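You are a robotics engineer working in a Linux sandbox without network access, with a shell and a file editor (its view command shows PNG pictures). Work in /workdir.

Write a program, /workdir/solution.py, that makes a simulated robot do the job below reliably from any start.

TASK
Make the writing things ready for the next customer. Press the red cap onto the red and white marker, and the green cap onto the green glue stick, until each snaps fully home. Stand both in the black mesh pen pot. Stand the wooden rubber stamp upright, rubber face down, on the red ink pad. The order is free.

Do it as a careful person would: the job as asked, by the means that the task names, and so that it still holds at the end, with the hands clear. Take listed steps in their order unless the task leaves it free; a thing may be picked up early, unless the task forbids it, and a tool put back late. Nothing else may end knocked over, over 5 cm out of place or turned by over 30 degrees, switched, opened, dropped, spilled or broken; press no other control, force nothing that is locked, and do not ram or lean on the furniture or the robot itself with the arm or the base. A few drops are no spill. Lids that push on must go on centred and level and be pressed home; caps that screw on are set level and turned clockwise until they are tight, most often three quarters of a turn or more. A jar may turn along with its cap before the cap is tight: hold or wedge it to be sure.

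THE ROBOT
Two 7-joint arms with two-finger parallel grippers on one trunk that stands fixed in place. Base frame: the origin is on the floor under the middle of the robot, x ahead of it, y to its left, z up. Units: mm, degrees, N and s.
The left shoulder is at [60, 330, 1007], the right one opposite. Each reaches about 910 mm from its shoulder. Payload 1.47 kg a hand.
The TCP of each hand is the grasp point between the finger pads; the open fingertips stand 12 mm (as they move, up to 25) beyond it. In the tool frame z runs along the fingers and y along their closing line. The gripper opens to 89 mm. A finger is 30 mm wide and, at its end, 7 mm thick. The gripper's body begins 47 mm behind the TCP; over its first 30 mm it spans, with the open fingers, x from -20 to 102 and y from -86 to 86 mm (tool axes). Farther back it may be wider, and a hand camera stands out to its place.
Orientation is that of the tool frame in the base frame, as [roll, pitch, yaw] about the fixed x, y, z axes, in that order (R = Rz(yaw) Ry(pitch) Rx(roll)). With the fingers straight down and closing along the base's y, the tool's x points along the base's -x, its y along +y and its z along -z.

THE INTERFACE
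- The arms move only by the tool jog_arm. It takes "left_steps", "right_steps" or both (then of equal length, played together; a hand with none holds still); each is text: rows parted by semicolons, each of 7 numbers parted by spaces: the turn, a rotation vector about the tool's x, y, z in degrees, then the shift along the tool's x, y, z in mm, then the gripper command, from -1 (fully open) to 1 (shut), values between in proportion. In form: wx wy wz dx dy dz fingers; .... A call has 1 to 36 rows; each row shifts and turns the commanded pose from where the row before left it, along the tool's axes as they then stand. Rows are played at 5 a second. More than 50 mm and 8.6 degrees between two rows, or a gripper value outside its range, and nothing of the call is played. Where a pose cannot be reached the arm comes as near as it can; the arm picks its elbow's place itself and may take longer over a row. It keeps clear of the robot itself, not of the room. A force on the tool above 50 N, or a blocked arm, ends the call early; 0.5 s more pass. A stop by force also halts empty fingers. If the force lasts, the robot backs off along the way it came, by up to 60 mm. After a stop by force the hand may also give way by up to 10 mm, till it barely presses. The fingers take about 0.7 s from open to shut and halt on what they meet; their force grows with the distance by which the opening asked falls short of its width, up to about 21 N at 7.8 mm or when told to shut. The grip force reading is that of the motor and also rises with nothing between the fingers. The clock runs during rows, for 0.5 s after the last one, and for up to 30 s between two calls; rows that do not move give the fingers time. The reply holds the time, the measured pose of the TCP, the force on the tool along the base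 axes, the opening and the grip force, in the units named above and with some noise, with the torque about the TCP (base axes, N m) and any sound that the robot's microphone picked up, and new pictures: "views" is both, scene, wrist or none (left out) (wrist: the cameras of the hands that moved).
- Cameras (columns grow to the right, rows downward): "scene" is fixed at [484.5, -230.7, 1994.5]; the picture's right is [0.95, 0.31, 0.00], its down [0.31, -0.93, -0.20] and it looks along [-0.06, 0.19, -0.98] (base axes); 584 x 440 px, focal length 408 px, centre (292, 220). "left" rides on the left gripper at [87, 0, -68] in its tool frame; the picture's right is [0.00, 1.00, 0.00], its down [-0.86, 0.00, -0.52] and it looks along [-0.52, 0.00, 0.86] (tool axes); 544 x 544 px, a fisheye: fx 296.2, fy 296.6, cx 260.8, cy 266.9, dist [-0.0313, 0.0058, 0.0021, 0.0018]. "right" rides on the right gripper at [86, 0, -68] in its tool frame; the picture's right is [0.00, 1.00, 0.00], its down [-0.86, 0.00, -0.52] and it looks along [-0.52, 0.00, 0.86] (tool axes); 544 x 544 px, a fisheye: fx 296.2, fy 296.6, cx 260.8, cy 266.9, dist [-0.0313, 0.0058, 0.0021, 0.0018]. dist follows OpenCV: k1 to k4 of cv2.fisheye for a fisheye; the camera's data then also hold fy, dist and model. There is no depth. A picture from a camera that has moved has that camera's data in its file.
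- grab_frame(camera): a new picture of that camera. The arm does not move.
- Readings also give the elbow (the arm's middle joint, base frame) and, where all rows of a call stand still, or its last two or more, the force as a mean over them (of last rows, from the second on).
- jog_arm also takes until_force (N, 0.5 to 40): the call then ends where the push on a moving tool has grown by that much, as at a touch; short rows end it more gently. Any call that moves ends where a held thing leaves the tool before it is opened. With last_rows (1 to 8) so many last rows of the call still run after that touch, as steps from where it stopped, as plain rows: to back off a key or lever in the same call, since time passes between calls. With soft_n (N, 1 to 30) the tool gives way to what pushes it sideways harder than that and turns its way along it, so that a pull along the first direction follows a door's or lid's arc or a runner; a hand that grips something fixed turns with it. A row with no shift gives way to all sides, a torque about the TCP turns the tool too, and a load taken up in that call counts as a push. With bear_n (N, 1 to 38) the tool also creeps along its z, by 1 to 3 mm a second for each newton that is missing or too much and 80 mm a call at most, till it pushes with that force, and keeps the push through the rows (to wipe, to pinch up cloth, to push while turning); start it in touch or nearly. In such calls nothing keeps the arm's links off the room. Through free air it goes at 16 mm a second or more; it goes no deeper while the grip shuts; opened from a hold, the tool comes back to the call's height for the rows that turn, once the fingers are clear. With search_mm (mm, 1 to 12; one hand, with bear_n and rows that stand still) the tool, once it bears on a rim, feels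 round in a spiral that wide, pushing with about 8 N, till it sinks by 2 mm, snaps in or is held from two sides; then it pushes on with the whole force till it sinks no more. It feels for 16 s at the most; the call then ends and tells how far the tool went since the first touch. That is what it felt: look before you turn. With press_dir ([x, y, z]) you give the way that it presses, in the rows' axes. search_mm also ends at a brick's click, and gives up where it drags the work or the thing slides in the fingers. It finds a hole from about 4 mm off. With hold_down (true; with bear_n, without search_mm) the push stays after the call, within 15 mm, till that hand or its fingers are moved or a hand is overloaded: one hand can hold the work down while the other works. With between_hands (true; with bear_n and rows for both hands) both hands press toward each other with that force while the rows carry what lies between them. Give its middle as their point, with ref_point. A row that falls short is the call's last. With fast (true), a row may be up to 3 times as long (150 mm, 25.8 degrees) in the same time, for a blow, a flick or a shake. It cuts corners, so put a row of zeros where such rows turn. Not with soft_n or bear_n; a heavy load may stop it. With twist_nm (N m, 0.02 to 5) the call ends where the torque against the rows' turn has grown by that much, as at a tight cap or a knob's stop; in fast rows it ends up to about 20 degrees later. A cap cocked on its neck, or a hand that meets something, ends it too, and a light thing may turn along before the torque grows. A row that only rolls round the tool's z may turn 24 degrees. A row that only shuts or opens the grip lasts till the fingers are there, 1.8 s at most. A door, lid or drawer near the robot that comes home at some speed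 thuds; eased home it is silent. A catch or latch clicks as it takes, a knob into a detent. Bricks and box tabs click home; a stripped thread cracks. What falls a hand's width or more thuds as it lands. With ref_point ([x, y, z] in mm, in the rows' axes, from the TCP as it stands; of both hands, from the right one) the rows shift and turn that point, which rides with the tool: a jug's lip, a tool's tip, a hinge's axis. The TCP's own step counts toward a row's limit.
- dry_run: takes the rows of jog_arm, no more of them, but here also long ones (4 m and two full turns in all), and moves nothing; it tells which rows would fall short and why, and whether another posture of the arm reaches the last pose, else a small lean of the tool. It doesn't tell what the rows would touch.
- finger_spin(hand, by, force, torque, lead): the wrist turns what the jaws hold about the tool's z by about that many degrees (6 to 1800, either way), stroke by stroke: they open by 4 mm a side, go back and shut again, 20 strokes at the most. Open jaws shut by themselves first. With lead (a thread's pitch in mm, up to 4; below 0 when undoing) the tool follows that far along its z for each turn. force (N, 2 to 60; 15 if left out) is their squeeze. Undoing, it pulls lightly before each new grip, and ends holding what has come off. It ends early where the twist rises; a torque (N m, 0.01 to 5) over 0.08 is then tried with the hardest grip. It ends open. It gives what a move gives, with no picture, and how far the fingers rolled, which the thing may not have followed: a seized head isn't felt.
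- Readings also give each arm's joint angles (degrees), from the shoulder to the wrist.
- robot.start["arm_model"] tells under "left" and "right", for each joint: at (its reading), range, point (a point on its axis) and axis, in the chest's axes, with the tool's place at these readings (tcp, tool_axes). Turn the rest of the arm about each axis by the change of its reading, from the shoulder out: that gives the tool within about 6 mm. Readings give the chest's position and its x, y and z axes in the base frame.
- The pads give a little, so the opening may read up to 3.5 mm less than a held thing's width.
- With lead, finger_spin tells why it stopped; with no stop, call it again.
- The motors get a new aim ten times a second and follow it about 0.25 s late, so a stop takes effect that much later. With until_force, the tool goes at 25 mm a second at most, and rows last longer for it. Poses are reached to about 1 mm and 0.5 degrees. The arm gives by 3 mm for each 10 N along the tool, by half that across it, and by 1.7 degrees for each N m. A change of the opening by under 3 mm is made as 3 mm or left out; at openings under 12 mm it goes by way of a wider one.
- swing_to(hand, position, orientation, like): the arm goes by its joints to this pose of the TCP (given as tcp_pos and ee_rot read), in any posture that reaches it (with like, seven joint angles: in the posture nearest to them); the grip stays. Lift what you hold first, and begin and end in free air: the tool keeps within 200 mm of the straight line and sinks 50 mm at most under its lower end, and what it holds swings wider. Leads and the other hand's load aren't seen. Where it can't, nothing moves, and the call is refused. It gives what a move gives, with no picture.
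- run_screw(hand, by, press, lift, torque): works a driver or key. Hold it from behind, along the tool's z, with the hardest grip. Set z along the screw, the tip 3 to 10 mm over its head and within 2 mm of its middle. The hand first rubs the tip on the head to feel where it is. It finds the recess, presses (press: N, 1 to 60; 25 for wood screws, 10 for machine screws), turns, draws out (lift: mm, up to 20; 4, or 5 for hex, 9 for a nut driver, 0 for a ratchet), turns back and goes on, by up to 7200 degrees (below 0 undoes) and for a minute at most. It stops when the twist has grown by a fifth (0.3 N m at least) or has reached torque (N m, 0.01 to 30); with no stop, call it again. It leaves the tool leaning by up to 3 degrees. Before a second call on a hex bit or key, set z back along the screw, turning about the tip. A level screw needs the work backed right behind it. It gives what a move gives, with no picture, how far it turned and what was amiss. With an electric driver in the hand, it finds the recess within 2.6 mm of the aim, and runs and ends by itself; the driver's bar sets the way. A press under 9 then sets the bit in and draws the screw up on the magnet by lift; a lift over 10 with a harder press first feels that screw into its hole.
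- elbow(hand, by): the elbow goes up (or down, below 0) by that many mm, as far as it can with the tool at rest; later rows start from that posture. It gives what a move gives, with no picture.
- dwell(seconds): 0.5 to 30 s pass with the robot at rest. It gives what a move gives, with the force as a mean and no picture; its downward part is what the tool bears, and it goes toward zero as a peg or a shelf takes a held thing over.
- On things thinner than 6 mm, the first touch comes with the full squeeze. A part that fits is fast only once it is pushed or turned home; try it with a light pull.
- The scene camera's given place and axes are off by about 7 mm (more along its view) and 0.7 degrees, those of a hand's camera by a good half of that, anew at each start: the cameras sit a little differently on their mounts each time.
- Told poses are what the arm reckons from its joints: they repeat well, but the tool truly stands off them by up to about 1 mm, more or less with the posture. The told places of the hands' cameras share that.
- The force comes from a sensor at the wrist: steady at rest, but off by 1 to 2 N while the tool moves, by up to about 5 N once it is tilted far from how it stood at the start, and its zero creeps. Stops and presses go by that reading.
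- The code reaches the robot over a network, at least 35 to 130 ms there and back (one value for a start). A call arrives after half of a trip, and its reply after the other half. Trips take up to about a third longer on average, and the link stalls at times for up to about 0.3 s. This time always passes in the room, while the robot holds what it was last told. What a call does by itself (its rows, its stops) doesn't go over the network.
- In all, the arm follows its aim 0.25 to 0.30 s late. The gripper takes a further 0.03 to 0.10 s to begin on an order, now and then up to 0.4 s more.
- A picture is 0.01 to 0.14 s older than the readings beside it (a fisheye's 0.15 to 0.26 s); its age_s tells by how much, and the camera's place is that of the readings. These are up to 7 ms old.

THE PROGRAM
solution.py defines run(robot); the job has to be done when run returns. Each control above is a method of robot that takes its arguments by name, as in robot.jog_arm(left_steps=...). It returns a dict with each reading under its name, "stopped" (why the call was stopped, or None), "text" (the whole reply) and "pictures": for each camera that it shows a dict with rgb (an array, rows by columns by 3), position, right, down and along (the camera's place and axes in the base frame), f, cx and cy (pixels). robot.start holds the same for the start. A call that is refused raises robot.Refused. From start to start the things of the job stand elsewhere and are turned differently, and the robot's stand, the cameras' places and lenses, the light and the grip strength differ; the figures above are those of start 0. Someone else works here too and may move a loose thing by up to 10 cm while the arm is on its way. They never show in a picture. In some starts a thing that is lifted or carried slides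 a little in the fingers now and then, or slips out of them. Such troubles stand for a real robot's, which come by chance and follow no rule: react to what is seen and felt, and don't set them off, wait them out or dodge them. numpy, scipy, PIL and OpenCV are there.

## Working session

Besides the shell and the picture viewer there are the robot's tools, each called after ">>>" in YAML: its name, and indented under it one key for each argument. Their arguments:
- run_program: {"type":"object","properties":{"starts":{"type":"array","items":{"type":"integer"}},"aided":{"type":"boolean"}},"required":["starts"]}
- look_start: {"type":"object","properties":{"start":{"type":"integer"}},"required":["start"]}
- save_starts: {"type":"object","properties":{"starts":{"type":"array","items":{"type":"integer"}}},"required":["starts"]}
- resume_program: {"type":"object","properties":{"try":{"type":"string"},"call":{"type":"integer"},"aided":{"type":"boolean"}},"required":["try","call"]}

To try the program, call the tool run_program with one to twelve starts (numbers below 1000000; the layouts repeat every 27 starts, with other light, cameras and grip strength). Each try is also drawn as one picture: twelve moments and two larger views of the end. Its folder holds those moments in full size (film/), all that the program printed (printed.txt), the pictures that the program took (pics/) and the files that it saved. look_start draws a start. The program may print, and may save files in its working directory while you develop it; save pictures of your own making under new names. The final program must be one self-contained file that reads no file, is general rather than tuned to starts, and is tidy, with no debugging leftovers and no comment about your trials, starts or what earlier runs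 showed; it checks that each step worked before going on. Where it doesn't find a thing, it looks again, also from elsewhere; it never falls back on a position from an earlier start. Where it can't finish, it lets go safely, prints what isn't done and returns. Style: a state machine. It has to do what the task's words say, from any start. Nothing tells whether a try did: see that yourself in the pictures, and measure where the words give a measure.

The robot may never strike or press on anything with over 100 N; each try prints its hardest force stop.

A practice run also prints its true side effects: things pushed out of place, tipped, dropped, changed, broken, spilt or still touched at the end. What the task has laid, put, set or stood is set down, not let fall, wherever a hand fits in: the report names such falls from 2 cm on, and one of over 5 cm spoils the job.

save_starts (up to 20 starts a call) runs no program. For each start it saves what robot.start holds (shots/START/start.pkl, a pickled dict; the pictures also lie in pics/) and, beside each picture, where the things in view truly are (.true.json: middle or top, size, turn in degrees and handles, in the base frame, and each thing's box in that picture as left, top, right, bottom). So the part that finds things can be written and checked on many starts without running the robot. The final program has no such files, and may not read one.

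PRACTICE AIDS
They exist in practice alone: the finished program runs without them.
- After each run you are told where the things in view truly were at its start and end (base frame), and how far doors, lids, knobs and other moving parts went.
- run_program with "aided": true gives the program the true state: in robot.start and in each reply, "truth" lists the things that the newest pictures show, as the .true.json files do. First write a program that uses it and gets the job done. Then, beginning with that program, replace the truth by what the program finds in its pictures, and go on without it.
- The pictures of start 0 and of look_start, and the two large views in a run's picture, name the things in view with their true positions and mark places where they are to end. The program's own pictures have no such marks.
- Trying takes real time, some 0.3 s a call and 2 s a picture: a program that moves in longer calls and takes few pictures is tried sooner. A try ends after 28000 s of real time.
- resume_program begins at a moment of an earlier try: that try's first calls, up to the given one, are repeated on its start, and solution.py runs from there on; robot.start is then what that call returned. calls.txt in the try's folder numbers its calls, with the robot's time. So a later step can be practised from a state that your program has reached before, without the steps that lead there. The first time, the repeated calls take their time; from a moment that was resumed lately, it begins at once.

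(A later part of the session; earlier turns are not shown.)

```bash
cd /workdir; cat src/a_motion.py src/b_shapes.py
```

```text
import contextlib
import copy
import functools
import itertools
from collections import Counter, namedtuple
from dataclasses import dataclass, replace
from enum import Enum, auto
from operator import itemgetter

import cv2
import numpy as np
from scipy import ndimage
from scipy.spatial import ConvexHull, cKDTree
from scipy.spatial.transform import Rotation

UP = np.array([0.0, 0.0, 1.0])


class Retry(Exception):
    """A step did not work; the job goes on from a fresh look."""


# --------------------------------------------------------------------------
# Geometry
# --------------------------------------------------------------------------

def wrap(angle, period=360.0):
    return (angle + period / 2) % period - period / 2


def unit(v):
    return v / np.maximum(np.linalg.norm(v, axis=-1, keepdims=True), 1e-9)


def heading(azimuth):
    a = np.radians(azimuth)
    return np.array([np.cos(a), np.sin(a), 0.0])


def bearing(v):
    return float(np.degrees(np.arctan2(v[1], v[0])))


def gap(a, b):
    """Distance between two points, seen from above."""
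    return float(np.hypot(a[0] - b[0], a[1] - b[1]))


def turn(rotvec):
    """Rotation matrix of a rotation vector in degrees."""
    return cv2.Rodrigues(np.radians(np.asarray(rotvec, float)))[0]


@dataclass(frozen=True)
class Pose:
    """A tool pose whose closing line is level.

    The camera sits on the side that `azimuth` names, and the fingers lean
    that way by `tilt` from straight down.
    """
    at: np.ndarray
    azimuth: float
    tilt: float

    @property
    def axes(self):
        ahead = heading(self.azimuth)
        c, s = np.cos(np.radians(self.tilt)), np.sin(np.radians(self.tilt))
        across = np.array([ahead[1], -ahead[0], 0.0])
        return np.column_stack([c * ahead + s * UP, across, s * ahead - c * UP])

    def moved(self, shift):
        return replace(self, at=self.at + shift)

    def raised(self, height):
        return self.moved(height * UP)

    def towards(self, other, part):
        return Pose(self.at + part * (other.at - self.at),
                    self.azimuth + part * (other.azimuth - self.azimuth),
                    self.tilt + part * (other.tilt - self.tilt))


def subdivide(path, mm, degrees):
    """The poses after the first of a path, in steps no larger than given."""
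    poses = []
    for a, b in zip(path, path[1:]):
        angle = np.hypot(b.azimuth - a.azimuth, b.tilt - a.tilt)
        steps = max(np.linalg.norm(b.at - a.at) / mm, angle / degrees)
        count = int(np.ceil(steps - 1e-6))
        poses += [a.towards(b, (i + 1) / count) for i in range(count)]
    return poses


# --------------------------------------------------------------------------
# The arms
# --------------------------------------------------------------------------

WIDE_OPEN = 89.0
FINGER_HALF_WIDTH = 15.0
WRIST_BEHIND, WRIST_ASIDE = 247.0, 76.0
UPPER_ARM, FOREARM = 298.0, 351.0
WRIST_NEAR, WRIST_FAR = 200.0, 636.0
MAX_ROLL = 150.0
MAX_ROWS = 36


def fingertip(opening):
    """How far the fingertips stand beyond the TCP at this opening."""
    return float(np.interp(opening, [0, 25, 45, 65, 89], [24.5, 24.2, 22.5, 19, 12]))


@functools.lru_cache(maxsize=None)
def gripper_spheres(opening):
    """The gripper as spheres (x, y, z, radius) in the tool frame."""
    tip, half = fingertip(opening), opening / 2
    knuckle = np.interp(opening, [0, 45, 89], [-44, -52, -70])
    spheres = [(93, 0, -81, 21), (55, 0, -110, 10), (-45, 0, -90, 19), (-45, 0, -112, 19),
               (0, 0, -69, 22), (0, 0, -175, 42), (0, 0, -215, 44), (0, 0, -255, 46)]
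    for s in (-1, 1):
        spheres += [(x, s * (half + 3.5), tip - 3.5, 3.5) for x in (-12, -4, 4, 12)]
        spheres += [(x, s * (half + 6.5), tip - z, 7.5) for x in (-8, 8) for z in (15, 27, 39)]
        spheres += [(0, s * (half + 13 + 31 * k), (1 - k) * (tip - 45) + k * knuckle, 9)
                    for k in (0, 0.33, 0.67, 1)]
        spheres += [(x, s * y, -57, 10) for x in (-12, 12) for y in (14, 42)]
        spheres += [(0, s * 30, -69, 22), (0, s * 22, -100, 30), (0, s * 14, -135, 37)]
    return np.array(spheres, float)


class Arm:
    """One arm: its readings, its commanded pose and its moves."""

    def __init__(self, robot, side):
        self.robot, self.side = robot, side
        self.reply = robot.start
        model = robot.start["arm_model"][side]
        chest = np.array(robot.start["chest axes"], float).T
        self.shoulder = chest @ model["point"][0] + robot.start["chest position"]
        self.outward = np.sign(self.shoulder[1])
        self.asked_opening = WIDE_OPEN
        self.heard = ""
        roll = model["at"][-1] * model["axis"][-1][2]
        self._adopt_reading(self.radial(self.frame[0]) + roll)

    # Readings

    @property
    def frame(self):
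        """Measured position and axes of the tool."""
        angles = self.reply[self.side + "_ee_rot"]
        return (np.array(self.reply[self.side + "_tcp_pos"], float),
                Rotation.from_euler("xyz", angles, degrees=True).as_matrix())

    @property
    def opening(self):
        return self.reply[self.side + "_grip_width"]

    @property
    def force(self):
        now = self.reply[self.side + "_contact_force"]
        return np.array(self.reply.get(self.side + "_mean force", now), float)

    def _adopt_reading(self, near_azimuth):
        """Take the measured pose for the commanded one."""
        at, axes = self.frame
        azimuth = near_azimuth + wrap(bearing(axes[:, 1]) + 90 - near_azimuth)
        self.pose = Pose(at, azimuth, float(np.degrees(np.arctan2(axes[2, 0], -axes[2, 2]))))
        self._axes = axes

    # Reach

    def radial(self, point):
        return bearing(point - self.shoulder)

    def facing(self, at, azimuth, tilt):
        """A pose whose azimuth is counted the way the wrist can roll to it."""
        radial = self.radial(at)
        return Pose(np.array(at, float), radial + wrap(azimuth - radial), float(tilt))

    def wrist(self, pose):
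        along = pose.axes[:, 2]
        out = heading(self.radial(pose.at))
        return pose.at - WRIST_BEHIND * along - WRIST_ASIDE * unit(out - (out @ along) * along)

    def spare_reach(self, pose):
        """How much farther the arm could stretch at this pose; below zero if it can't be there."""
        wrist, radial = self.wrist(pose) - self.shoulder, self.radial(pose.at)
        length = np.linalg.norm(wrist)
        if length < WRIST_NEAR or wrist @ heading(radial) < 70 or abs(pose.azimuth - radial) > MAX_ROLL + 5:
            return -np.inf
        return WRIST_FAR - length

    def within_reach(self, pose):
        """The pose, drawn towards the shoulder as far as the arm's length demands."""
        while (np.linalg.norm(self.wrist(pose) - self.shoulder) > WRIST_FAR
               and gap(pose.at, self.shoulder) > 300):
            pose = pose.moved(-3 * heading(self.radial(pose.at)))
        return pose

    def climb(self, pose, level):
        """Poses from this one up to a level: straight up as long as the arm reaches."""
        top = pose.raised(max(level - pose.at[2], 0))
        return [pose, *map(self.within_reach, subdivide([pose, top], 30, 1))]

    def spheres(self, pose, in_tool):
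        """Spheres that ride with the tool, and those of the arm, in the base frame."""
        wrist = self.wrist(pose)
        length = min(np.linalg.norm(wrist - self.shoulder), UPPER_ARM + FOREARM - 1)
        line = unit(wrist - self.shoulder)
        foot = (UPPER_ARM ** 2 - FOREARM ** 2 + length ** 2) / (2 * length)
        rise = np.sqrt(max(UPPER_ARM ** 2 - foot ** 2, 0.0))
        elbow = self.shoulder + foot * line + rise * unit(UP - line[2] * line)
        links = [(*(wrist + k * (elbow - wrist)), 52) for k in np.linspace(0, 1, 6)]
        hand = np.column_stack([in_tool[:, :3] @ pose.axes.T + pose.at, in_tool[:, 3]])
        return np.vstack([hand, links])

    def can_follow(self, path):
        """Whether the controller would follow this path from the present pose."""
        poses = subdivide([self.pose, *path], 400, 40)[:MAX_ROWS]
        if not poses:
            return True
        try:
            reply = self.robot.dry_run(**{self.side + "_steps": self._rows(poses)})
        except self.robot.Refused:
            return False
        return self.side + " hand would fall short" not in reply

    # Moves

    def _rows(self, poses):
        at, axes, rows = self.pose.at, self._axes, []
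        grip = np.clip(1 - 2 * self.asked_opening / WIDE_OPEN, -1, 1)
        for pose in poses:
            spin = Rotation.from_matrix(axes.T @ pose.axes).as_rotvec(degrees=True)
            rows.append(" ".join(f"{v:.3f}" for v in (*spin, *axes.T @ (pose.at - at), grip)))
            at, axes = pose.at, pose.axes
        return "; ".join(rows)

    def _play(self, poses, **options):
        """Play one row a pose; returns why the arm stopped early, or None."""
        for first in range(0, len(poses), MAX_ROWS):
            part = poses[first:first + MAX_ROWS]
            self.reply = self.robot.jog_arm(**{self.side + "_steps": self._rows(part)}, **options)
            self.heard += str(self.reply.get("heard") or "")
            stopped = self.reply["stopped"]
            if stopped:
                at = self.frame[0]
                line = subdivide([self.pose, *part], 1.0, 0.5) or [self.pose]
                nearest = min(line, key=lambda pose: self._miss(pose))
                self._adopt_reading(nearest.azimuth)
                if np.linalg.norm(nearest.at - at) < 2.5 and "as was asked" in stopped:
                    self.pose = replace(nearest, at=nearest.at + (at[2] - nearest.at[2]) * UP)
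                    self._axes = self.pose.axes
                return stopped
            self.pose, self._axes = part[-1], part[-1].axes
        return None

    def _miss(self, pose):
        """How far the tool is from a pose, a degree counting as a millimetre."""
        at, axes = self.frame
        cosine = np.clip((np.trace(axes.T @ pose.axes) - 1) / 2, -1, 1)
        return np.linalg.norm(at - pose.at) + np.degrees(np.arccos(cosine))

    def move(self, *path, step=40.0):
        """Move through free air along a path and come to rest at its end."""
        poses = subdivide([self.pose, *path], step, 7.5)
        if len(poses) > 1:
            poses.insert(0, self.pose.towards(poses[0], 0.35))
            poses.insert(-1, poses[-2].towards(poses[-1], 0.65))
        stopped = self._play(poses + [path[-1]])
        if stopped:
            raise Retry(f"the {self.side} arm stopped: {stopped}")
        if self._miss(self.pose) > 8:
            self._adopt_reading(self.pose.azimuth)
            raise Retry(f"the {self.side} arm fell short")

    def settle(self, pose):
        """Move to a pose close by and take out what the arm misses it by."""
        self.move(pose, step=15)
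        for _ in range(2):
            miss = self.frame[0] - pose.at
            if np.linalg.norm(miss) < 0.4:
                break
            self.pose = pose.moved(miss)
            self.move(pose)

    def feel_down(self, depth, force=3.0, step=3.5):
        """Go straight down until something is touched; returns whether it was."""
        poses = subdivide([self.pose, self.pose.raised(-depth)], step, 7.5)
        stopped = self._play(poses, until_force=force)
        if stopped and "as was asked" not in stopped:
            raise Retry(f"the {self.side} arm stopped: {stopped}")
        return bool(stopped)

    def push(self, shift):
        """Shift the commanded pose while the tool bears on something."""
        poses = subdivide([self.pose, self.pose.moved(shift)], 5.0, 7.5)
        stopped = self._play(poses + [poses[-1]] * 2)
        if stopped:
            raise Retry(f"the {self.side} arm stopped: {stopped}")

    def grip(self, opening):
        """Drive the fingers to an opening and give them time to get there."""
        self.asked_opening = opening
        self._play([self.pose] * 3)


# --------------------------------------------------------------------------
# The things, as convex parts of one colour each
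# --------------------------------------------------------------------------

COUNTER = 910.0
RED, GREEN, WOOD, BLACK, WHITE, PRINTED = range(6)


ALL_WAYS = range(0, 360, 15)
THINNEST = 0.008  # radians; what looks thinner than this is lost in a picture's blur


def lathe(*profile):
    """Corners of a round part from its (radius, height) pairs."""
    return np.array([(*(radius * heading(a))[:2], z) for radius, z in profile for a in ALL_WAYS])


def box(xs, ys, zs):
    return np.array(list(itertools.product(xs, ys, zs)), float)


class Shape:
    """Convex parts with points along their edges; the first part is the one searched for."""

    def __init__(self, *parts, spacing=3.0):
        self.colours = [colour for colour, _ in parts]
        self.corners = [corners for _, corners in parts]
        self.anchor = (self.corners[0].min(0) + self.corners[0].max(0)) / 2
        self.faces, rows = [], []
        for index, corners in enumerate(self.corners):
            hull = ConvexHull(corners)
            self.faces.append(np.unique(hull.equations.round(6), axis=0))
            normals = hull.equations[:, :3]
            for i, k in itertools.product(range(len(normals)), range(3)):
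                j = hull.neighbors[i, k]
                if j > i and normals[i] @ normals[j] < 0.9999:
                    a, b = corners[np.delete(hull.simplices[i], k)]
                    length = np.linalg.norm(b - a)
                    count = max(1, round(length / spacing))
                    rows += [(*(a + (n + 0.5) / count * (b - a)), *unit(b - a), *normals[i],
                              *normals[j], length / count, index) for n in range(count)]
        rows = np.array(rows)
        self.points, self.tangents = rows[:, 0:3], rows[:, 3:6]
        self.normals = rows[:, 6:12].reshape(-1, 2, 3)
        self.lengths, self.owners = rows[:, 12], rows[:, 13].astype(int)

    def entries(self, eye, points):
        """For each part: at what fraction of the way to each point a ray enters it."""
        result = []
        for faces in self.faces:
            start = faces[:, :3] @ eye + faces[:, 3] + 0.4
            slope = (points - eye) @ faces[:, :3].T + 1e-9
            crossing = -start / slope
            enter = np.where(slope < 0, crossing, 0).max(axis=1)
            leave = np.where(slope > 0, crossing, np.inf).min(axis=1)
            result.append(np.where(enter < leave, enter, np.inf))
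        return np.array(result)

    def outline(self, eye):
        """The visible outline: points, outward directions, the colour inside, lengths."""
        to_eye = eye - self.points
        front = np.einsum("ijk,ik->ij", self.normals, to_eye) > 0
        on = np.flatnonzero(front[:, 0] != front[:, 1])
        points, owners = self.points[on], self.owners[on]
        outward = unit(np.cross(self.tangents[on], to_eye[on]))
        outward *= np.sign(np.sum(outward * self.normals[on].sum(axis=1), axis=1))[:, None]
        entries = self.entries(eye, points)
        entries[owners, np.arange(len(on))] = np.inf
        nearest, colours = entries.min(axis=0), np.array(self.colours)
        inside = colours[owners]
        behind = np.where(np.isfinite(nearest), colours[entries.argmin(axis=0)], -1)
        keep = (nearest > 0.998) & (np.minimum(inside, WHITE) != np.minimum(behind, WHITE))
        swap = (inside >= WHITE) & (behind >= 0)
        outward[swap] *= -1
        inside = np.where(swap, behind, inside)
        depth = np.maximum(THINNEST * np.linalg.norm(to_eye[on], axis=1, keepdims=True), 1.8)
        entries = self.entries(eye, points - np.where(inside == WHITE, 2.2, 1)[:, None] * depth * outward)
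        keep &= np.isfinite(entries.min(axis=0)) & (colours[entries.argmin(axis=0)] == inside)
        return points[keep], outward[keep], inside[keep], self.lengths[on][keep]


def rest(height, lean=0.0, turns=(0,), spin=0.0):
    """The poses (height of the foot, axes) that make up one way of resting."""
    return [(height, Rotation.from_euler("zyz", [spin, lean, yaw], degrees=True).as_matrix())
            for yaw in turns]


@dataclass(frozen=True, eq=False)
class Kind:
    """A sort of thing. Its z axis runs from its foot to its top."""
    name: str
    shape: Shape
    length: float
    width: float
    rests: tuple = ()
    pinch: float = 0.0  # how far from its foot it is held when it stands
    waist: float = 0.0  # and when it lies

    def __repr__(self):
        return self.name


def rod(name, width, pinch, waist, *parts):
    length = max(corners[:, 2].max() for _, corners in parts)
    rests = rest(0), rest(width / 2, 90, ALL_WAYS)
    return Kind(name, Shape(*parts), length, width, rests, pinch, waist)


def labelled_body(radius, length):
    return [(colour, lathe((radius, low), (radius, high))) for colour, low, high in
            ((WHITE, 0, 8), (PRINTED, 8, length - 9), (WHITE, length - 9, length))]


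@dataclass(frozen=True, eq=False)
class Pen:
    """A stick, its cap, and the two as one."""
    stick: Kind
    cap: Kind
    capped: Kind
    shoulder: float  # the top of the body, where the cap's rim is at home
    step: float  # the top of the neck, where the rim may catch on its way


BARREL, TUBE = labelled_body(9, 90), labelled_body(12.5, 66)
MARKER = Pen(
    rod("marker", 18, 78, 62, (RED, lathe((5.2, 90), (5.2, 100))),
        (RED, lathe((2.9, 100), (2.3, 127))), *BARREL),
    rod("red cap", 18, 30, 28, (RED, lathe((9, 0), (9, 45)))),
    rod("capped marker", 18, 117, 68, (RED, lathe((9, 90), (9, 135))), *BARREL), 90, 100)
GLUE = Pen(
    rod("glue stick", 25, 54, 42, (GREEN, lathe((8.5, 66), (8.5, 76))),
        (WHITE, lathe((8, 76), (6.8, 89))), *TUBE),
    rod("green cap", 25, 22, 23, (GREEN, lathe((12.5, 0), (12.5, 31)))),
    rod("capped glue stick", 25, 89, 48, (GREEN, lathe((12.5, 66), (12.5, 97))), *TUBE), 66, 76)
PENS = GLUE, MARKER
CAPS = GLUE.cap, MARKER.cap

PAD_TOP = 14.0
PAD = Kind("ink pad", Shape(
    (RED, box((-49, 49), (-30, 30), (12.5, PAD_TOP))),
    (BLACK, box((-55, 55), (-36, 36), (0, 12.5))),
    (BLACK, box((-55, 55), (0, 72), (-7, 0)) @ turn([30, 0, 0]).T + [0, 39, 10]), spacing=8),
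    PAD_TOP, 72, (rest(0, 0, ALL_WAYS),))
STAMP = Kind("stamp", Shape(
    (WOOD, lathe((7, 42), (12, 53), (15.5, 60), (15.5, 65), (13, 71), (7, 75.5), (1, 76.5))),
    (WOOD, lathe((9, 21), (7, 42))),
    (WOOD, box((-30, 30), (-14, 14), (6, 21))), spacing=4), 78, 31,
    (rest(0, 0, ALL_WAYS[:12]), rest(14, 88, ALL_WAYS, 90), rest(33, 108, ALL_WAYS)), 61, 62)
ON_PAD = (rest(PAD_TOP, 0, ALL_WAYS[:12]),)

POT_FLOOR = 4.0
POT = Kind("pen pot", Shape((BLACK, lathe((40, 0), (40, 98))), spacing=5), 98, 80, (rest(0),))
IN_POT = rest(POT_FLOOR), rest(POT_FLOOR + 4, 14, ALL_WAYS[::2]), rest(POT_FLOOR + 5, 27, ALL_WAYS[::2])

FINGERS = Kind("open fingers", Shape(*[
    (BLACK, box((-half, half), (s * inner, s * outer), (-26, tip))) for s in (-1, 1)
    for half, inner, outer, tip in ((14.2, 44.4, 46.4, 10.2), (15, 46.4, 52, 10.6), (15, 52, 53.3, -6))],
    spacing=2), 0, WIDE_OPEN)


def gripper_blocks(opening):
    """Corners of the blocks that hide the room from the hand's camera, in the tool frame."""
    tip, half = fingertip(opening) - 1, opening / 2
    blocks = [box((-20, 20), (-40, 40), (-200, -50))]
    for s in (-1, 1):
        blocks.append(box((-15, 15), (s * half, s * (half + 9)), (tip - 42, tip)))
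        blocks.append(np.vstack([box((-15, 15), (s * (half + 2), s * (half + 16)), (tip - 55, tip - 40)),
                                 box((-15, 15), (s * 45, s * 74), (-110, tip / 2 - 56))]))
    return blocks


@dataclass(frozen=True, eq=False)
class Thing:
    """A thing at a place."""
    kind: Kind
    foot: np.ndarray
    axes: np.ndarray

    def placed(self, points):
        return points @ self.axes.T + self.foot

    def local(self, points):
        return (points - self.foot) @ self.axes

    def point(self, height):
        """The point on the axis at this distance from the foot."""
        return self.foot + height * self.axes[:, 2]

    def moved(self, shift, rotvec=(0, 0, 0), pivot=None):
        spin, pivot = turn(rotvec), self.foot if pivot is None else pivot
        return Thing(self.kind, pivot + spin @ (self.foot - pivot) + shift, spin @ self.axes)

    def seen_from(self, at, axes):
        """The thing in the coordinates of a tool frame."""
        return Thing(self.kind, (self.foot - at) @ axes, axes.T @ self.axes)

    def carried_to(self, at, axes):
        """A thing given in tool coordinates, with the tool at this frame."""
        return Thing(self.kind, at + axes @ self.foot, axes @ self.axes)

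    def contains(self, points):
        local = self.local(points)
        return np.any([np.all(local @ faces[:, :3].T + faces[:, 3] < 0, axis=-1)
                       for faces in self.kind.shape.faces], axis=0)

    def reversed(self):
        """The thing end for end."""
        return Thing(self.kind, self.point(self.kind.length), self.axes * [1, -1, -1])

    @property
    def surface(self):
        return self.placed(self.kind.shape.points)

    @property
    def middle(self):
        return self.point(self.kind.length / 2)

    @property
    def anchor(self):
        return self.placed(self.kind.shape.anchor)

    @property
    def lean(self):
        return float(np.degrees(np.arccos(np.clip(self.axes[2, 2], -1, 1))))

    @property
    def stands(self):
        return self.lean < 45

    @property
    def lies(self):
        return 45 <= self.lean <= 135
```

```bash
cd /workdir; cat src/d_room.py
```

```text
# --------------------------------------------------------------------------
# The room
# --------------------------------------------------------------------------

WORK_AREA = (200, 1050, -680, 620)
TRAVEL_LEVEL = COUNTER + 190


class Room:
    """Where the counter is bare, and what stands on it besides the things of the job."""

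    SPACING = 8.0

    def __init__(self, views, things):
        cells = grid(WORK_AREA, self.SPACING)
        seen, plain = self._votes(views, cells)
        bare = (plain >= 2) & (plain >= 0.6 * seen)
        counter = np.zeros(bare.shape, np.uint8)
        inner = cv2.findNonZero(np.uint8(ndimage.binary_opening(bare, iterations=2)))
        if inner is not None:
            cv2.fillConvexPoly(counter, cv2.convexHull(inner), 1)
        known = np.zeros(bare.shape, bool)
        for thing in things:
            known |= cKDTree(thing.surface[:, :2]).query(cells[..., :2])[0] < max(25, thing.kind.width / 2)
        margin = self._depth((bare | known) & (counter > 0))
        self.spots = [(spot, room) for spot, room in
                      zip(cells[::3, ::3].reshape(-1, 3), margin[::3, ::3].ravel()) if room >= 40]

        column = (plain < 0.5 * seen) & ~known & ndimage.binary_erosion(counter)
        tallest, clutter = 20 + 3 * self._depth(column), [np.zeros((1, 3))]
        for height in range(10, 250, 10):
            seen, plain = self._votes(views, cells + height * UP)
            column &= (plain == 0) & (seen >= 2) & (tallest >= height)
            clutter.append(cells[column] + height * UP)
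        self.clutter = cKDTree(np.vstack(clutter))

    @staticmethod
    def _votes(views, points):
        """How many pictures show each point, and how many show bare counter through it."""
        pixels = [view.project(points) for view in views]
        return (np.sum([view.read(view.open, p) for view, p in zip(views, pixels)], axis=0),
                np.sum([view.read(view.plain, p) for view, p in zip(views, pixels)], axis=0))

    def _depth(self, mask):
        return ndimage.distance_transform_edt(np.pad(mask, 1))[1:-1, 1:-1] * self.SPACING


class Obstacles:
    """What a hand and its load have to keep clear of."""

    def __init__(self, room, things):
        self.clutter = room.clutter
        self.things = cKDTree(np.vstack([np.zeros((1, 3)), *(thing.surface for thing in things)]))

    def clearances(self, arm, poses, in_tool):
        """Least distances along these poses to the job's things, the clutter and the counter."""
        spheres = np.vstack([arm.spheres(pose, in_tool) for pose in poses])
        centres, radii = spheres[:, :3], spheres[:, 3]
        return (*(np.min(tree.query(centres, distance_upper_bound=90)[0] - radii)
                  for tree in (self.things, self.clutter)), np.min(centres[:, 2] - radii) - COUNTER)

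    def cost(self, arm, poses, opening, least):
        """How awkward it is for the hand to stand at these poses; infinite if it can't."""
        spare = min(arm.spare_reach(pose) for pose in poses)
        if spare < 0:
            return np.inf
        things, clutter, counter = self.clearances(arm, poses, gripper_spheres(opening))
        if things < least or counter < 0:
            return np.inf
        return (3 * max(20 - things, 0) + max(15 - clutter, 0) + 0.5 * max(25 - spare, 0)
                + 0.05 * abs(poses[0].azimuth - arm.radial(poses[0].at)))

    def route(self, arm, start, goal, in_tool, lowest):
        """The way up from the start and the way down to the goal that pass over everything."""
        best, best_room = None, -np.inf
        for level in lowest + np.arange(0, 200, 20):
            up, down = arm.climb(start, level), arm.climb(goal, level)[::-1]
            across = [up[-1], *subdivide([up[-1], down[0]], 15, 6)]
            things, clutter, counter = self.clearances(arm, across, in_tool)
            room = min(things, clutter + 10, counter)
            if room > best_room + 2:
                best, best_room = (up, down), room
            if room >= 20:
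                break
        return best


# --------------------------------------------------------------------------
# Plans
# --------------------------------------------------------------------------

ROLLS = range(-150, 151, 15)
TILTS = 0, 12, 24, 36, 48, 58, 66
PAD_MIDDLE = np.array([0.0, 0.0, 12.0])
HANDY = 550.0  # how far from its shoulder a hand works well with the fingers straight down


def aim(point, in_tool, pose):
    """The pose, moved so that a point given in tool coordinates lies on a point in the room."""
    return replace(pose, at=point - pose.axes @ in_tool)


def low_grip(kind, tilt):
    """Where a lying thing's axis crosses the pads when they all but touch the counter."""
    c, s = np.cos(np.radians(tilt)), np.sin(np.radians(tilt))
    height = kind.width / 2 - 1.6
    x = min(height / (2 * s + 1e-6) - FINGER_HALF_WIDTH, 0.0)
    return np.array([x, 0.0, fingertip(kind.width) - (height - (x + FINGER_HALF_WIDTH) * s) / c])


def lift_off(thing, pose):
    """How far the hand has to rise for its fingertips to be well above a thing."""
    return max(50.0, thing.surface[:, 2].max() - pose.at[2] + 45)


def set_at(held, spot, azimuth, tilt):
    """The pose at which a held thing rests on a spot."""
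    pose = Pose(np.zeros(3), azimuth, tilt)
    thing = held.carried_to(pose.at, pose.axes)
    lowest = min(thing.surface[:, 2].min(), thing.foot[2])
    return pose.moved(spot - [*thing.middle[:2], lowest])


def holds(arm, thing, upend):
    """Ways to take a thing: its poses at each tilt, with the tilt at which to set it down.

    With `upend`, a lying thing is to end standing and one on its head lying.
    """
    kind = thing.kind

    def facing(azimuths, tilt, height, in_tool):
        return [aim(thing.point(height), in_tool, arm.facing(thing.foot, a, tilt)) for a in azimuths]

    all_round = arm.radial(thing.foot) + np.array(ROLLS)
    footward = bearing(-thing.axes[:, 2])
    if thing.lies and upend:
        return [(facing([footward], t, kind.waist, low_grip(kind, t)), t - thing.lean) for t in (45, 60)]
    if thing.lies:
        return [(facing([footward, footward + 180], t, kind.waist, low_grip(kind, t)), t) for t in (0, 20, 40)]
    if upend:
        return [(facing(all_round, t - 90, kind.length - kind.waist, low_grip(kind, t)), t) for t in (60, 50)]
    height = kind.pinch if thing.stands else kind.length - kind.pinch
    return [(facing(all_round, t, height, PAD_MIDDLE), t) for t in TILTS]


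@dataclass(frozen=True)
class Errand:
    """To carry a load to one of some spots, given with their costs, on or in another thing or not."""
    load: Thing
    spots: list
    onto: Thing = None
    upend: bool = False

    @property
    def pen(self):
        """The pen that this errand caps, if any."""
        return next((pen for pen in PENS if self.onto and self.onto.kind is pen.stick), None)

    @property
    def opening(self):
        """The opening with which the fingers go round the load."""
        return self.load.kind.width + 24

    @property
    def release(self):
        return self.load.kind.width + (11 if self.pen else 7 if self.onto and self.onto.kind is POT else 24)

    def rise(self, spot):
        """How far above its spot the load is clear of what it goes on or in."""
        return 22 + (self.onto.surface[:, 2].max() - spot[2] if self.onto else 10)


class Plan(namedtuple("Plan", "cost arm errand take put spot")):
    """A way to run an errand: the hand, its poses for taking and setting down, and the spot."""

    @property
    def hold(self):
        return self.arm, self.errand.load.kind, self.take.tilt

    def likeness(self, other):
        return (self.hold == other.hold) * (1 + (abs(self.put.azimuth - other.put.azimuth) < 40))


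class Planner:
    """Finds the hand, the hold and the spot that make an errand easiest."""

    def __init__(self, arms, room, things):
        self.arms, self.room, self.things = arms, room, things

    def obstacles(self, *without):
        return Obstacles(self.room, [thing for kind, thing in self.things.items() if kind not in without])

    def free_spots(self, thing, partner):
        """Bare spots from which one hand can bring this thing and its partner together."""
        others = self.obstacles(thing.kind).things
        spots = []
        for spot, margin in self.room.spots:
            room = others.query(spot + 10 * UP)[0]
            stretch = min(3 * max(gap(arm.shoulder, spot) - HANDY, 0)
                          + max(gap(arm.shoulder, partner.foot) - HANDY - 60, 0) for arm in self.arms)
            if room >= 45 and stretch < 200:
                spots.append((0.1 * gap(spot, thing.middle) + 0.3 * stretch
                              + 0.5 * max(100 - room, 0) + max(65 - margin, 0), spot))
        return sorted(spots, key=itemgetter(0))[:40]

    def pot_spots(self, pen):
        """Spots on the pot's floor that leave room for the other pen."""
        pot, spots = self.things[POT], []
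        inside = [thing.surface for thing in self.things.values() if is_in(thing, pot) and thing is not pot]
        for azimuth in range(0, 360, 30):
            spot = pot.point(POT_FLOOR) + (7 if pen is GLUE else 22) * heading(azimuth)
            room = min((np.hypot(*(points - spot).T[:2]).min() for points in inside), default=30)
            spots.append((-3 * min(room - pen.capped.width / 2, 10), spot))
        return spots

    def takes(self, arm, thing, upend, least):
        """The easiest take at each tilt: cost, pose and the tilt for setting down."""
        obstacles, found = self.obstacles(thing.kind), []
        for poses, tilt in holds(arm, thing, upend):
            costs = [obstacles.cost(arm, [pose, pose.raised(25), pose.raised(lift_off(thing, pose))],
                                    thing.kind.width + 24, least) for pose in poses]
            if min(costs) < np.inf:
                found.append((min(costs) + (0 if upend else 0.5 * tilt), poses[np.argmin(costs)], tilt))
        return found

    def seating(self, arm, pen, stick, azimuth):
        """Cost and poses for closing the pads on cap and body from two sides, and pressing."""
        obstacles = self.obstacles(pen.stick, pen.cap, pen.capped)
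        first = Pose(stick.foot + (pen.shoulder + 14) * UP, azimuth, 0.0)
        options = []
        for roll in (-90, 90):
            sweep = subdivide([first, replace(first, azimuth=azimuth + roll)], 10, 22.5)
            poses = [first, sweep[-1], sweep[-1].raised(pen.cap.length + 40)]
            options.append((obstacles.cost(arm, sweep[::-1] + poses, pen.cap.width + 12, 2), poses))
        return min(options, key=itemgetter(0))

    def plans(self, errand, least, failed):
        """All workable plans for an errand: the easiest first, and those like failed ones later."""
        plans = []
        for arm in self.arms:
            for cost, take, tilt in self.takes(arm, errand.load, errand.upend, least):
                if errand.pen and tilt > 24:
                    continue
                held = errand.load.seen_from(take.at, take.axes)
                plans += [Plan(cost + more, arm, errand, take, put, spot)
                          for more, put, spot in self._puts(arm, errand, held, tilt, least)]
        return sorted(plans, key=lambda plan: plan.cost + 15 * sum(map(plan.likeness, failed)))

    def _puts(self, arm, errand, held, tilt, least):
        onto, pen = errand.onto and errand.onto.kind, errand.pen
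        obstacles = self.obstacles(held.kind, onto if pen else None)
        for (cost, spot), roll in itertools.product(errand.spots, ROLLS[::1 if errand.onto else 2]):
            put = set_at(held, spot, arm.radial(spot) + roll, tilt)
            thing = held.carried_to(put.at, put.axes)
            above = put.raised(max(errand.rise(spot), 0 if pen else lift_off(thing, put)))
            cost += obstacles.cost(arm, [put, put.raised(20), above], errand.release,
                                   0 if onto is POT else least)
            if cost == np.inf:
                continue
            if pen:
                cost += self.seating(arm, pen, errand.onto, put.azimuth)[0]
            elif onto is PAD:
                askew = abs(wrap(bearing(thing.axes[:, 0]) - bearing(errand.onto.axes[:, 0]), 180))
                cost += 0.4 * max(askew - 10, 0)
            elif thing.lies:
                cost += self._cost_to_stand(thing, obstacles)
            if cost < np.inf:
                yield cost, put, spot

    def _cost_to_stand(self, thing, obstacles):
        """How awkward it will be to take a lying thing so as to stand it up."""
        if obstacles.things.query(thing.surface[::10])[0].min() < 25:
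            return np.inf
        return min(obstacles.cost(arm, [poses[0], poses[0].raised(50)], thing.kind.width + 24, 12)
                   for arm in self.arms for poses, _ in holds(arm, thing, True))


def is_in(thing, pot):
    return thing.stands and gap(thing.foot, pot.foot) < POT.width / 2 - 3


def is_over(stamp, pad, reach=(55, 36)):
    x, y, z = pad.local(stamp.foot)
    return stamp.lean < 10 and abs(x) < reach[0] and abs(y) < reach[1] and abs(z - PAD_TOP) < 5


def is_on(stamp, pad):
    """Whether all of the stamp's face is on the ink."""
    return is_over(stamp, pad, (16, 12))
```

```bash
cd /workdir; cat src/e_job.py
```

```text
# --------------------------------------------------------------------------
# The job
# --------------------------------------------------------------------------

# Poses (x, outward y, z, outward azimuth, tilt) from which each hand looks over the counter.
PARK = 400, 430, 1250, 15, 31
VANTAGES = (370, 330, 1220, 10, 25), (690, 220, 1190, -10, 36), (470, 60, 1200, 0, 25), (380, 60, 1200, -70, 25)
OTHER_VIEWS = (0, 0, 0), (30, -60, 15), (-20, 70, -10)

HOMES = {STAMP: (PAD, ON_PAD), GLUE.capped: (POT, IN_POT), MARKER.capped: (POT, IN_POT)}

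FOUND = 0.45  # the match from which a thing counts as found
STILL_THERE = 0.4  # and as still where it was
MAX_ERRANDS = 12  # for each of the three tasks
MAX_TROUBLES = 20
MAX_PRESS = 43.0


class State(Enum):
    SURVEY = auto()
    CHOOSE = auto()
    TAKE = auto()
    CARRY = auto()
    SET_DOWN = auto()
    SEAT = auto()
    PRESS = auto()
    RECOVER = auto()
    REPORT = auto()
    DONE = auto()


class Job:
    """The state machine. Each state is the method of its name and returns the next state."""

    def __init__(self, robot):
        self.robot = robot
        self.arms = [Arm(robot, side) for side in ("left", "right")]
        self.cameras = {arm: Camera(arm) for arm in self.arms}
        self.things = {}  # by kind; what a hand holds is not among them
        self.planner = None
        self.offered, self.snapped = set(), set()  # pens whose cap was put on, and pressed home
        self.doubted = set()  # kinds that have been missed in passing once
        self.errands = Counter()
        self.surveys = self.idle_surveys = 0
        self.arm, self.pen, self.plan = self.arms[0], None, None
        self.failed = []  # plans that came to nothing
        self.held = None  # the load, in tool coordinates
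        self.imprint = None  # the view in which it sat that way
        self.repeats = 0

    def run(self):
        state, troubles = State.SURVEY, 0
        while state is not State.DONE:
            trace(state.name, self)  # DEV
            try:
                state = getattr(self, state.name.lower())()
            except (Retry, self.robot.Refused) as trouble:
                print(f"Starting over from a fresh look: {trouble}.")
                troubles += 1
                state = State.RECOVER if troubles <= MAX_TROUBLES else State.REPORT

    # States

    def survey(self):
        """Look over the counter with both hands, and find the things and the free room."""
        for arm in self.arms:
            self.park(arm)
        tours = {self.cameras[arm]: self.tour(arm) for arm in self.arms}
        self.surveys += 1
        self.idle_surveys += 1
        before, self.things = self.things, {}

        views = [[camera.view(shot) for shot in shots] for camera, shots in tours.items()]
        for kind in (POT, PAD, STAMP):
            self.find_one_of([(kind,)], sum(views, []), before)
        for camera, twist in zip(tours, align(views, list(self.things.values()))):
            camera.twist += twist
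            trace('camera', camera.error, (camera.twist * 100).round(), camera.certainty)  # DEV

        views = [camera.view(shot) for camera, shots in tours.items() for shot in shots]
        for kind, thing in self.things.items():
            self.things[kind] = fit(thing, views, others=self.others(kind))
        for pen in PENS[::-1]:
            apart = [] if pen in self.snapped else [(pen.cap, pen.stick)]
            self.find_one_of(apart + [(pen.capped,)] * (pen in self.offered), views, before)
        self.planner = Planner(self.arms, Room(views, self.things.values()), self.things)
        return State.CHOOSE

    def choose(self):
        """Pick the next errand; with none left, look the counter over once more."""
        self.plan = None
        for task in (STAMP, *PENS):
            if self.is_done(task) or self.errands[task] >= MAX_ERRANDS:
                continue
            loose = task in PENS and task not in self.snapped and task.capped in self.things
            if loose and self.things[task.capped].stands:
                state = State.PRESS if self.choose_presser(task) else None
            else:
                state = State.TAKE if self.choose_plan(task) else None
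            if state:
                self.errands[task] += 1
                self.idle_surveys = self.repeats = 0
                return state
        looks = len(OTHER_VIEWS) if self.left_undone() else 1
        return State.SURVEY if self.idle_surveys < looks else State.REPORT

    def take(self):
        """Go to the load, see it from close by, and lift it."""
        arm, errand, take = self.arm, self.plan.errand, self.plan.take
        lift = lift_off(errand.load, take)
        thing = self.refit(errand.load.kind, self.approach(take.raised(lift)))
        swing = wrap(bearing(thing.axes[:, 2]) - bearing(errand.load.axes[:, 2])) if thing.lies else 0
        grasp = errand.load.seen_from(take.at, take.axes).middle
        take = aim(thing.middle, grasp, replace(take, azimuth=take.azimuth + swing))
        if self.planner.obstacles(thing.kind).cost(arm, [take, take.raised(25)], errand.opening, 0) == np.inf:
            raise Retry(f"the {thing.kind} has no room for the hand")
        arm.asked_opening = errand.opening
        arm.settle(take.raised(lift))
        if arm.feel_down(lift, force=5, step=5) and arm.pose.at[2] > take.at[2] + 3:
            raise Retry(f"the hand met something on its way to the {thing.kind}")
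        take = arm.pose
        arm.grip(0)
        if abs(arm.opening - thing.kind.width) > 4:
            raise Retry(f"the fingers did not close on the {thing.kind}")
        miss = (arm.frame[0] - take.at) @ take.axes * [1, 0, 1]
        self.held = thing.seen_from(take.at, take.axes).moved(-miss)
        self.plan = self.plan._replace(take=take)
        del self.things[thing.kind]
        self.imprint = self.cameras[arm].view()
        arm.move(take.raised(lift), step=15)
        self.check_grip()
        return State.CARRY

    def carry(self):
        """Bring the load over its spot, and see that it and the spot are as planned."""
        arm, errand = self.arm, self.plan.errand
        for _ in range(3):
            above = self.put_pose().raised(errand.rise(self.plan.spot))
            self.carry_to(above)
            view = self.cameras[arm].view()
            self.check_load(view)
            self.check_neighbours(view)
            if errand.onto:
                shift = self.refit(errand.onto.kind, view).foot - self.plan.errand.onto.foot
                errand = replace(errand, onto=self.things[errand.onto.kind])
                self.plan = self.plan._replace(errand=errand, spot=self.plan.spot + shift)
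            better = self.put_pose().raised(errand.rise(self.plan.spot))
            if np.linalg.norm(better.at - above.at) < 5:
                arm.settle(better)
                return State.SET_DOWN
        raise Retry(f"the {errand.load.kind} does not keep its place")

    def set_down(self):
        """Lower the load until it rests, let go, and see that it stays."""
        arm, errand, put = self.arm, self.plan.errand, self.put_pose()
        above, pen = arm.pose, errand.pen
        touched = arm.feel_down(above.at[2] - put.at[2] + (0 if pen else 12))
        trace('touch', touched, arm.pose.at[2] - put.at[2], arm.force)  # DEV
        if arm.pose.at[2] > put.at[2] + (6 if pen else 9) or not (touched or pen):
            arm.move(above, step=15)
            return self.repeat(State.CARRY, f"the {errand.load.kind} did not come to rest as expected")
        thing = self.held.carried_to(put.at, put.axes)
        self.let_go(errand.release)
        if pen:
            stick = self.things.pop(pen.stick)
            self.things[pen.capped] = replace(stick, kind=pen.capped)
            self.offered.add(pen)
            self.pen, self.repeats = pen, 0
            return State.SEAT
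        self.things[thing.kind] = thing
        arm.move(put.raised(lift_off(thing, put)), step=15)
        self.confirm(thing.kind)
        return State.CHOOSE

    def seat(self):
        """Close the pads on cap and body together from two sides, so that the cap drops over the neck."""
        arm, pen = self.arm, self.pen
        cost, poses = self.planner.seating(arm, pen, self.things[pen.capped], arm.pose.azimuth)
        if cost == np.inf:
            raise Retry(f"there is no room to seat the {pen.cap}")
        for pose in poses[:2]:
            arm.move(pose, step=15)
            arm.grip(0)
            closed = arm.opening
            trace('seat', closed)  # DEV
            arm.grip(pen.cap.width + 12)
            if abs(closed - pen.cap.width) > 4:
                raise Retry(f"the fingers did not close on the {pen.stick}")
        return State.PRESS

    def press(self):
        """Feel whether the cap is seated, and press it with the shut fingertips until it snaps."""
        arm, pen = self.arm, self.pen
        home = Pose(self.things[pen.capped].point(pen.capped.length) + fingertip(0) * UP, arm.pose.azimuth, 0.0)
        above = home.raised(22)
        arm.move(above, step=20)
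        arm.grip(0)
        arm.heard = ""
        if not arm.feel_down(26):
            raise Retry(f"the {pen.cap} is not on the {pen.stick}")
        start = arm.pose
        trace('cap top', arm.frame[0][2] - home.at[2], arm.force)  # DEV
        if start.at[2] > home.at[2] + 5:
            arm.move(above, step=10)
            arm.grip(pen.cap.width + 12)
            return self.repeat(State.SEAT, f"the {pen.cap} does not drop over the neck")
        while "snap" not in arm.heard and arm.force[2] < MAX_PRESS and arm.pose.at[2] > start.at[2] - 20:
            arm.push(-min(2.5, 0.3 * (MAX_PRESS + 2 - arm.force[2])) * UP)
        trace('pressed', arm.heard, arm.frame[0][2] - home.at[2], arm.force)  # DEV
        if "snap" in arm.heard:
            self.snapped.add(pen)
        arm.move(above, step=10)
        if pen not in self.snapped:
            raise Retry(f"the {pen.cap} did not snap home")
        return State.CHOOSE

    def recover(self):
        """Put a load back where it came from, or else down where it is, and free the hand."""
        arm, plan, self.plan = self.arm, self.plan, None
        self.failed += [plan] if plan else []
        gripping = arm.asked_opening == 0 and arm.opening > 8
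        if self.held and gripping:
            if plan:
                arm.move(*arm.climb(arm.pose, plan.put.at[2] + plan.errand.rise(plan.spot)), step=15)
                self.carry_to(plan.take.raised(30))
            arm.feel_down(arm.pose.at[2] - COUNTER)
        self.let_go(arm.opening + 14 if gripping else arm.asked_opening)
        arm.move(*arm.climb(arm.pose, TRAVEL_LEVEL), step=20)
        return State.SURVEY

    def report(self):
        """Leave the hands empty and clear, and say what is not done."""
        with contextlib.suppress(Retry, self.robot.Refused):
            if self.held:
                self.recover()
            for arm in self.arms:
                self.park(arm)
        undone = self.left_undone()
        print("Not done: " + "; ".join(undone) + "." if undone else "The writing things are ready.")
        return State.DONE

    def repeat(self, state, reason):
        """Go back to an earlier state, but not for ever."""
        self.repeats += 1
        if self.repeats > 2:
            raise Retry(reason)
        return state

    # What is done and what is next

    def is_done(self, task):
        if task is STAMP:
            return {STAMP, PAD} <= self.things.keys() and is_on(self.things[STAMP], self.things[PAD])
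        return {task.capped, POT} <= self.things.keys() and is_in(self.things[task.capped], self.things[POT])

    def left_undone(self):
        undone = [] if self.is_done(STAMP) else ["the stamp does not stand on the ink pad"]
        undone += [f"the {pen.cap} is not pressed home" for pen in PENS if pen not in self.snapped]
        return undone + [f"the {pen.stick} does not stand in the pot" for pen in PENS if not self.is_done(pen)]

    def next_errands(self, task):
        """The errand that brings a task on, followed by those that would make room for it."""
        if task is STAMP:
            kinds = STAMP, PAD
        else:
            kinds = (task.capped, POT) if task in self.snapped or task.capped in self.things else (task.cap, task.stick)
        if not set(kinds) <= self.things.keys():
            return []
        load, onto = (self.things[kind] for kind in kinds)

        def shift(thing, partner):
            spots = self.planner.free_spots(thing, partner)
            return Errand(thing, [pair for pair in spots if thing.lies or gap(pair[1], thing.foot) > 40])

        for thing, partner in ((onto, load), (load, onto)):
            if not thing.stands:
                return [Errand(thing, self.planner.free_spots(thing, partner), upend=True), shift(thing, partner)]
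        if onto.kind is PAD:
            return [Errand(load, [(0.0, onto.point(PAD_TOP))], onto), shift(load, onto)]
        if onto.kind is POT:
            return [Errand(load, self.planner.pot_spots(task), onto), shift(load, onto)]
        shifts = [shift(load, onto), shift(onto, load)]
        can_seat = self.seatings(task, onto)
        return [Errand(load, [(0.0, onto.point(task.step + 1.5))], onto), *shifts[::1 if can_seat else -1]]

    def choose_plan(self, task):
        """Settle on the easiest plan that the arm can follow, with ample room if there is any."""
        errands = self.next_errands(task)
        for least, errand in itertools.product((8, 2), errands):
            tried = Counter()
            for plan in self.planner.plans(errand, least, self.failed):
                tried[plan.hold] += 1
                if tried[plan.hold] <= 4 and self.is_playable(plan):
                    trace('plan', plan, sum(tried.values()))  # DEV
                    self.plan = plan
                    return True
        return False

    def is_playable(self, plan):
        arm, errand = plan.arm, plan.errand
        self.use(arm)
        lifted = plan.take.raised(lift_off(errand.load, plan.take))
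        above = plan.put.raised(errand.rise(plan.spot))
        path = [arm.climb(lifted, TRAVEL_LEVEL)[-1], lifted, plan.take, lifted,
                arm.climb(lifted, above.at[2])[-1], above, plan.put]
        if errand.pen:
            return arm.can_follow(path + self.planner.seating(arm, errand.pen, errand.onto, plan.put.azimuth)[1])
        thing = errand.load.seen_from(plan.take.at, plan.take.axes).carried_to(plan.put.at, plan.put.axes)
        return arm.can_follow(path + [plan.put.raised(lift_off(thing, plan.put))])

    def seatings(self, pen, stick):
        """The hands and poses that could seat a cap on this stick, the easiest first."""
        options = [(*self.planner.seating(arm, pen, stick, arm.radial(stick.foot) + roll), arm)
                   for arm in self.arms for roll in ROLLS[::2]]
        return sorted((option for option in options if option[0] < np.inf), key=itemgetter(0))

    def choose_presser(self, pen):
        """Bring a hand over a cap that sits loose on its stick."""
        for _, poses, arm in self.seatings(pen, self.things[pen.capped])[:1]:
            self.use(arm)
            self.pen = pen
            self.approach(poses[-1])
            return True
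        return False

    # Moves

    @staticmethod
    def station(arm, numbers):
        x, y, z, azimuth, tilt = numbers
        return arm.facing(np.array([x, y * arm.outward, z]), azimuth * arm.outward, tilt)

    def park(self, arm):
        park = self.station(arm, PARK)
        if np.linalg.norm(arm.pose.at - park.at) > 5:
            arm.move(*arm.climb(arm.pose, TRAVEL_LEVEL + 50))
            arm.asked_opening = WIDE_OPEN
            arm.move(park)

    def tour(self, arm):
        """Take a picture from each vantage; these shift from one survey to the next."""
        shift, shots = np.array(OTHER_VIEWS[self.surveys % len(OTHER_VIEWS)]) * [1, arm.outward, 1], []
        for vantage in VANTAGES:
            arm.move(arm.within_reach(self.station(arm, vantage).moved(shift)))
            shots.append(self.cameras[arm].shoot())
        self.park(arm)
        return shots

    def use(self, arm):
        """Make this the working arm, with the other one out of its way."""
        for other in self.arms:
            if other is not arm:
                self.park(other)
        self.arm = arm

    def approach(self, hover):
        """Bring the open hand to a pose from above, looking on the way; returns the last view."""
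        arm = self.arm
        up, down = self.planner.obstacles().route(arm, arm.pose, hover, gripper_spheres(WIDE_OPEN), TRAVEL_LEVEL)
        arm.move(*up)
        arm.asked_opening = WIDE_OPEN
        for path in filter(None, (down[:1], down[1:])):
            arm.move(*path)
            view = self.cameras[arm].view()
            self.check_neighbours(view)
        return view

    def carry_to(self, goal):
        arm = self.arm
        if gap(arm.pose.at, goal.at) < 30 and abs(arm.pose.tilt - goal.tilt) < 30:
            arm.settle(goal)
            return
        load = np.pad(self.held.surface[::5], ((0, 0), (0, 1)))
        spheres = np.vstack([gripper_spheres(arm.opening), load])
        lowest = max(arm.pose.at[2], goal.at[2])
        up, down = self.planner.obstacles().route(arm, arm.pose, goal, spheres, lowest)
        arm.move(*up, *down)

    def put_pose(self):
        """The pose at which the load, as it now sits in the hand, rests on its spot."""
        return set_at(self.held, self.plan.spot, self.plan.put.azimuth, self.plan.put.tilt)

    def let_go(self, opening):
        self.held = None
        self.arm.grip(opening)

    # Looks

    def others(self, kind):
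        """Everything that may hide a thing of this kind."""
        load = [self.held.carried_to(*self.arm.frame)] if self.held else []
        return [thing for other, thing in self.things.items() if other is not kind] + load

    def find_one_of(self, groups, views, before):
        """Of these groups of kinds, take the one that the pictures bear out best, and note its things."""
        options = [[self.find(kind, views, before.get(kind)) for kind in group] for group in groups]
        trace('options', [[round(float(score), 2) for score, _ in finds] for finds in options])  # DEV
        for score, thing in max(options, key=lambda finds: min(score for score, _ in finds)):
            trace('found', score, thing)  # DEV
            if score >= FOUND:
                self.things[thing.kind] = mouth_first(thing, views) if thing.kind in CAPS else thing

    def find(self, kind, views, last):
        """The best match of a thing: where it belongs, else where it last was, else anywhere."""
        others = self.others(kind)
        home, rests = HOMES.get(kind, (None, None))
        if home in self.things:
            score, thing = search(kind, views, around(self.things[home].foot, 65), rests, others)
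            if score >= FOUND and self.is_home(thing):
                return score, thing
        if last:
            score, thing = search(kind, views, around(last.anchor, 25), None, others)
            if score >= FOUND + 0.1:
                return score, thing
        return search(kind, views, WORK_AREA, None, others)

    def is_home(self, thing):
        """Whether a thing rests in the pot or on the pad."""
        home = self.things.get(HOMES.get(thing.kind, (None,))[0])
        return bool(home) and (is_in if home.kind is POT else is_over)(thing, home)

    def sighting(self, kind, view):
        """The best match near a thing's known place, and the thing there."""
        thing, others = self.things[kind], self.others(kind)
        near = best_of([fit(thing, [view], others=others, reach=10)], [view], others)
        if near[0] >= 0.75:
            return near
        starts = [thing.moved(14 * heading(azimuth)) for azimuth in range(0, 360, 60)]
        far = best_of([fit(start, [view], others=others, reach=12) for start in starts], [view], others)
        return far if far[0] > near[0] + 0.1 else near

    def refit(self, kind, view):
        """Measure a thing's place anew."""
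        score, thing = self.sighting(kind, view)
        trace('refit', kind, score, thing.middle - self.things[kind].middle)  # DEV
        if score < STILL_THERE:
            raise Retry(f"the {kind} is not where it was")
        self.things[kind] = thing
        return thing

    def confirm(self, kind):
        """See from above that a thing has stayed as it was set down."""
        arm, thing = self.arm, self.things[kind]
        if arm.pose.tilt < 0:
            clear = arm.climb(arm.pose, TRAVEL_LEVEL)
            arm.move(*clear, arm.within_reach(replace(clear[-1], tilt=0.0)))
        view = self.cameras[arm].view()
        thing = self.refit(kind, view)
        if kind in CAPS:
            self.things[kind] = thing if thing.lies else mouth_first(thing, [view])

    def check_neighbours(self, view):
        """Notice if a thing near the hand has been moved."""
        for kind, thing in self.things.items():
            if kind in self.doubted or self.is_home(thing) or gap(thing.middle, self.arm.pose.at) > 220:
                continue
            score = match(thing, [view], self.others(kind))
            if score is not None and score < 0.2 and self.sighting(kind, view)[0] < 0.2:
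                self.doubted.add(kind)
                raise Retry(f"the {kind} seems to have been moved")

    def check_grip(self):
        if abs(self.arm.opening - self.held.kind.width) > 8:
            raise Retry(f"the {self.held.kind} has left the fingers")

    def check_load(self, view):
        """See whether the load has moved in the fingers, and follow it if it has only slid down."""
        self.check_grip()
        thing = self.held.carried_to(*view.tool)
        trace('change', thing.kind, view.change(self.imprint, thing), self.arm.opening)  # DEV
        if view.change(self.imprint, thing) < 0.05:
            return
        views = [view.unmasked()]
        score, seen = best_of([fit(thing.moved(-drop * UP), views, SLIDING) for drop in range(0, 25, 4)], views)
        trace('load', score, seen.foot - thing.foot)  # DEV
        if score < 0.3 or self.plan.errand.upend:
            raise Retry(f"the {thing.kind} has shifted in the fingers")
        self.held, self.imprint = seen.seen_from(*view.tool), view


def run(robot):
    Job(robot).run()
```

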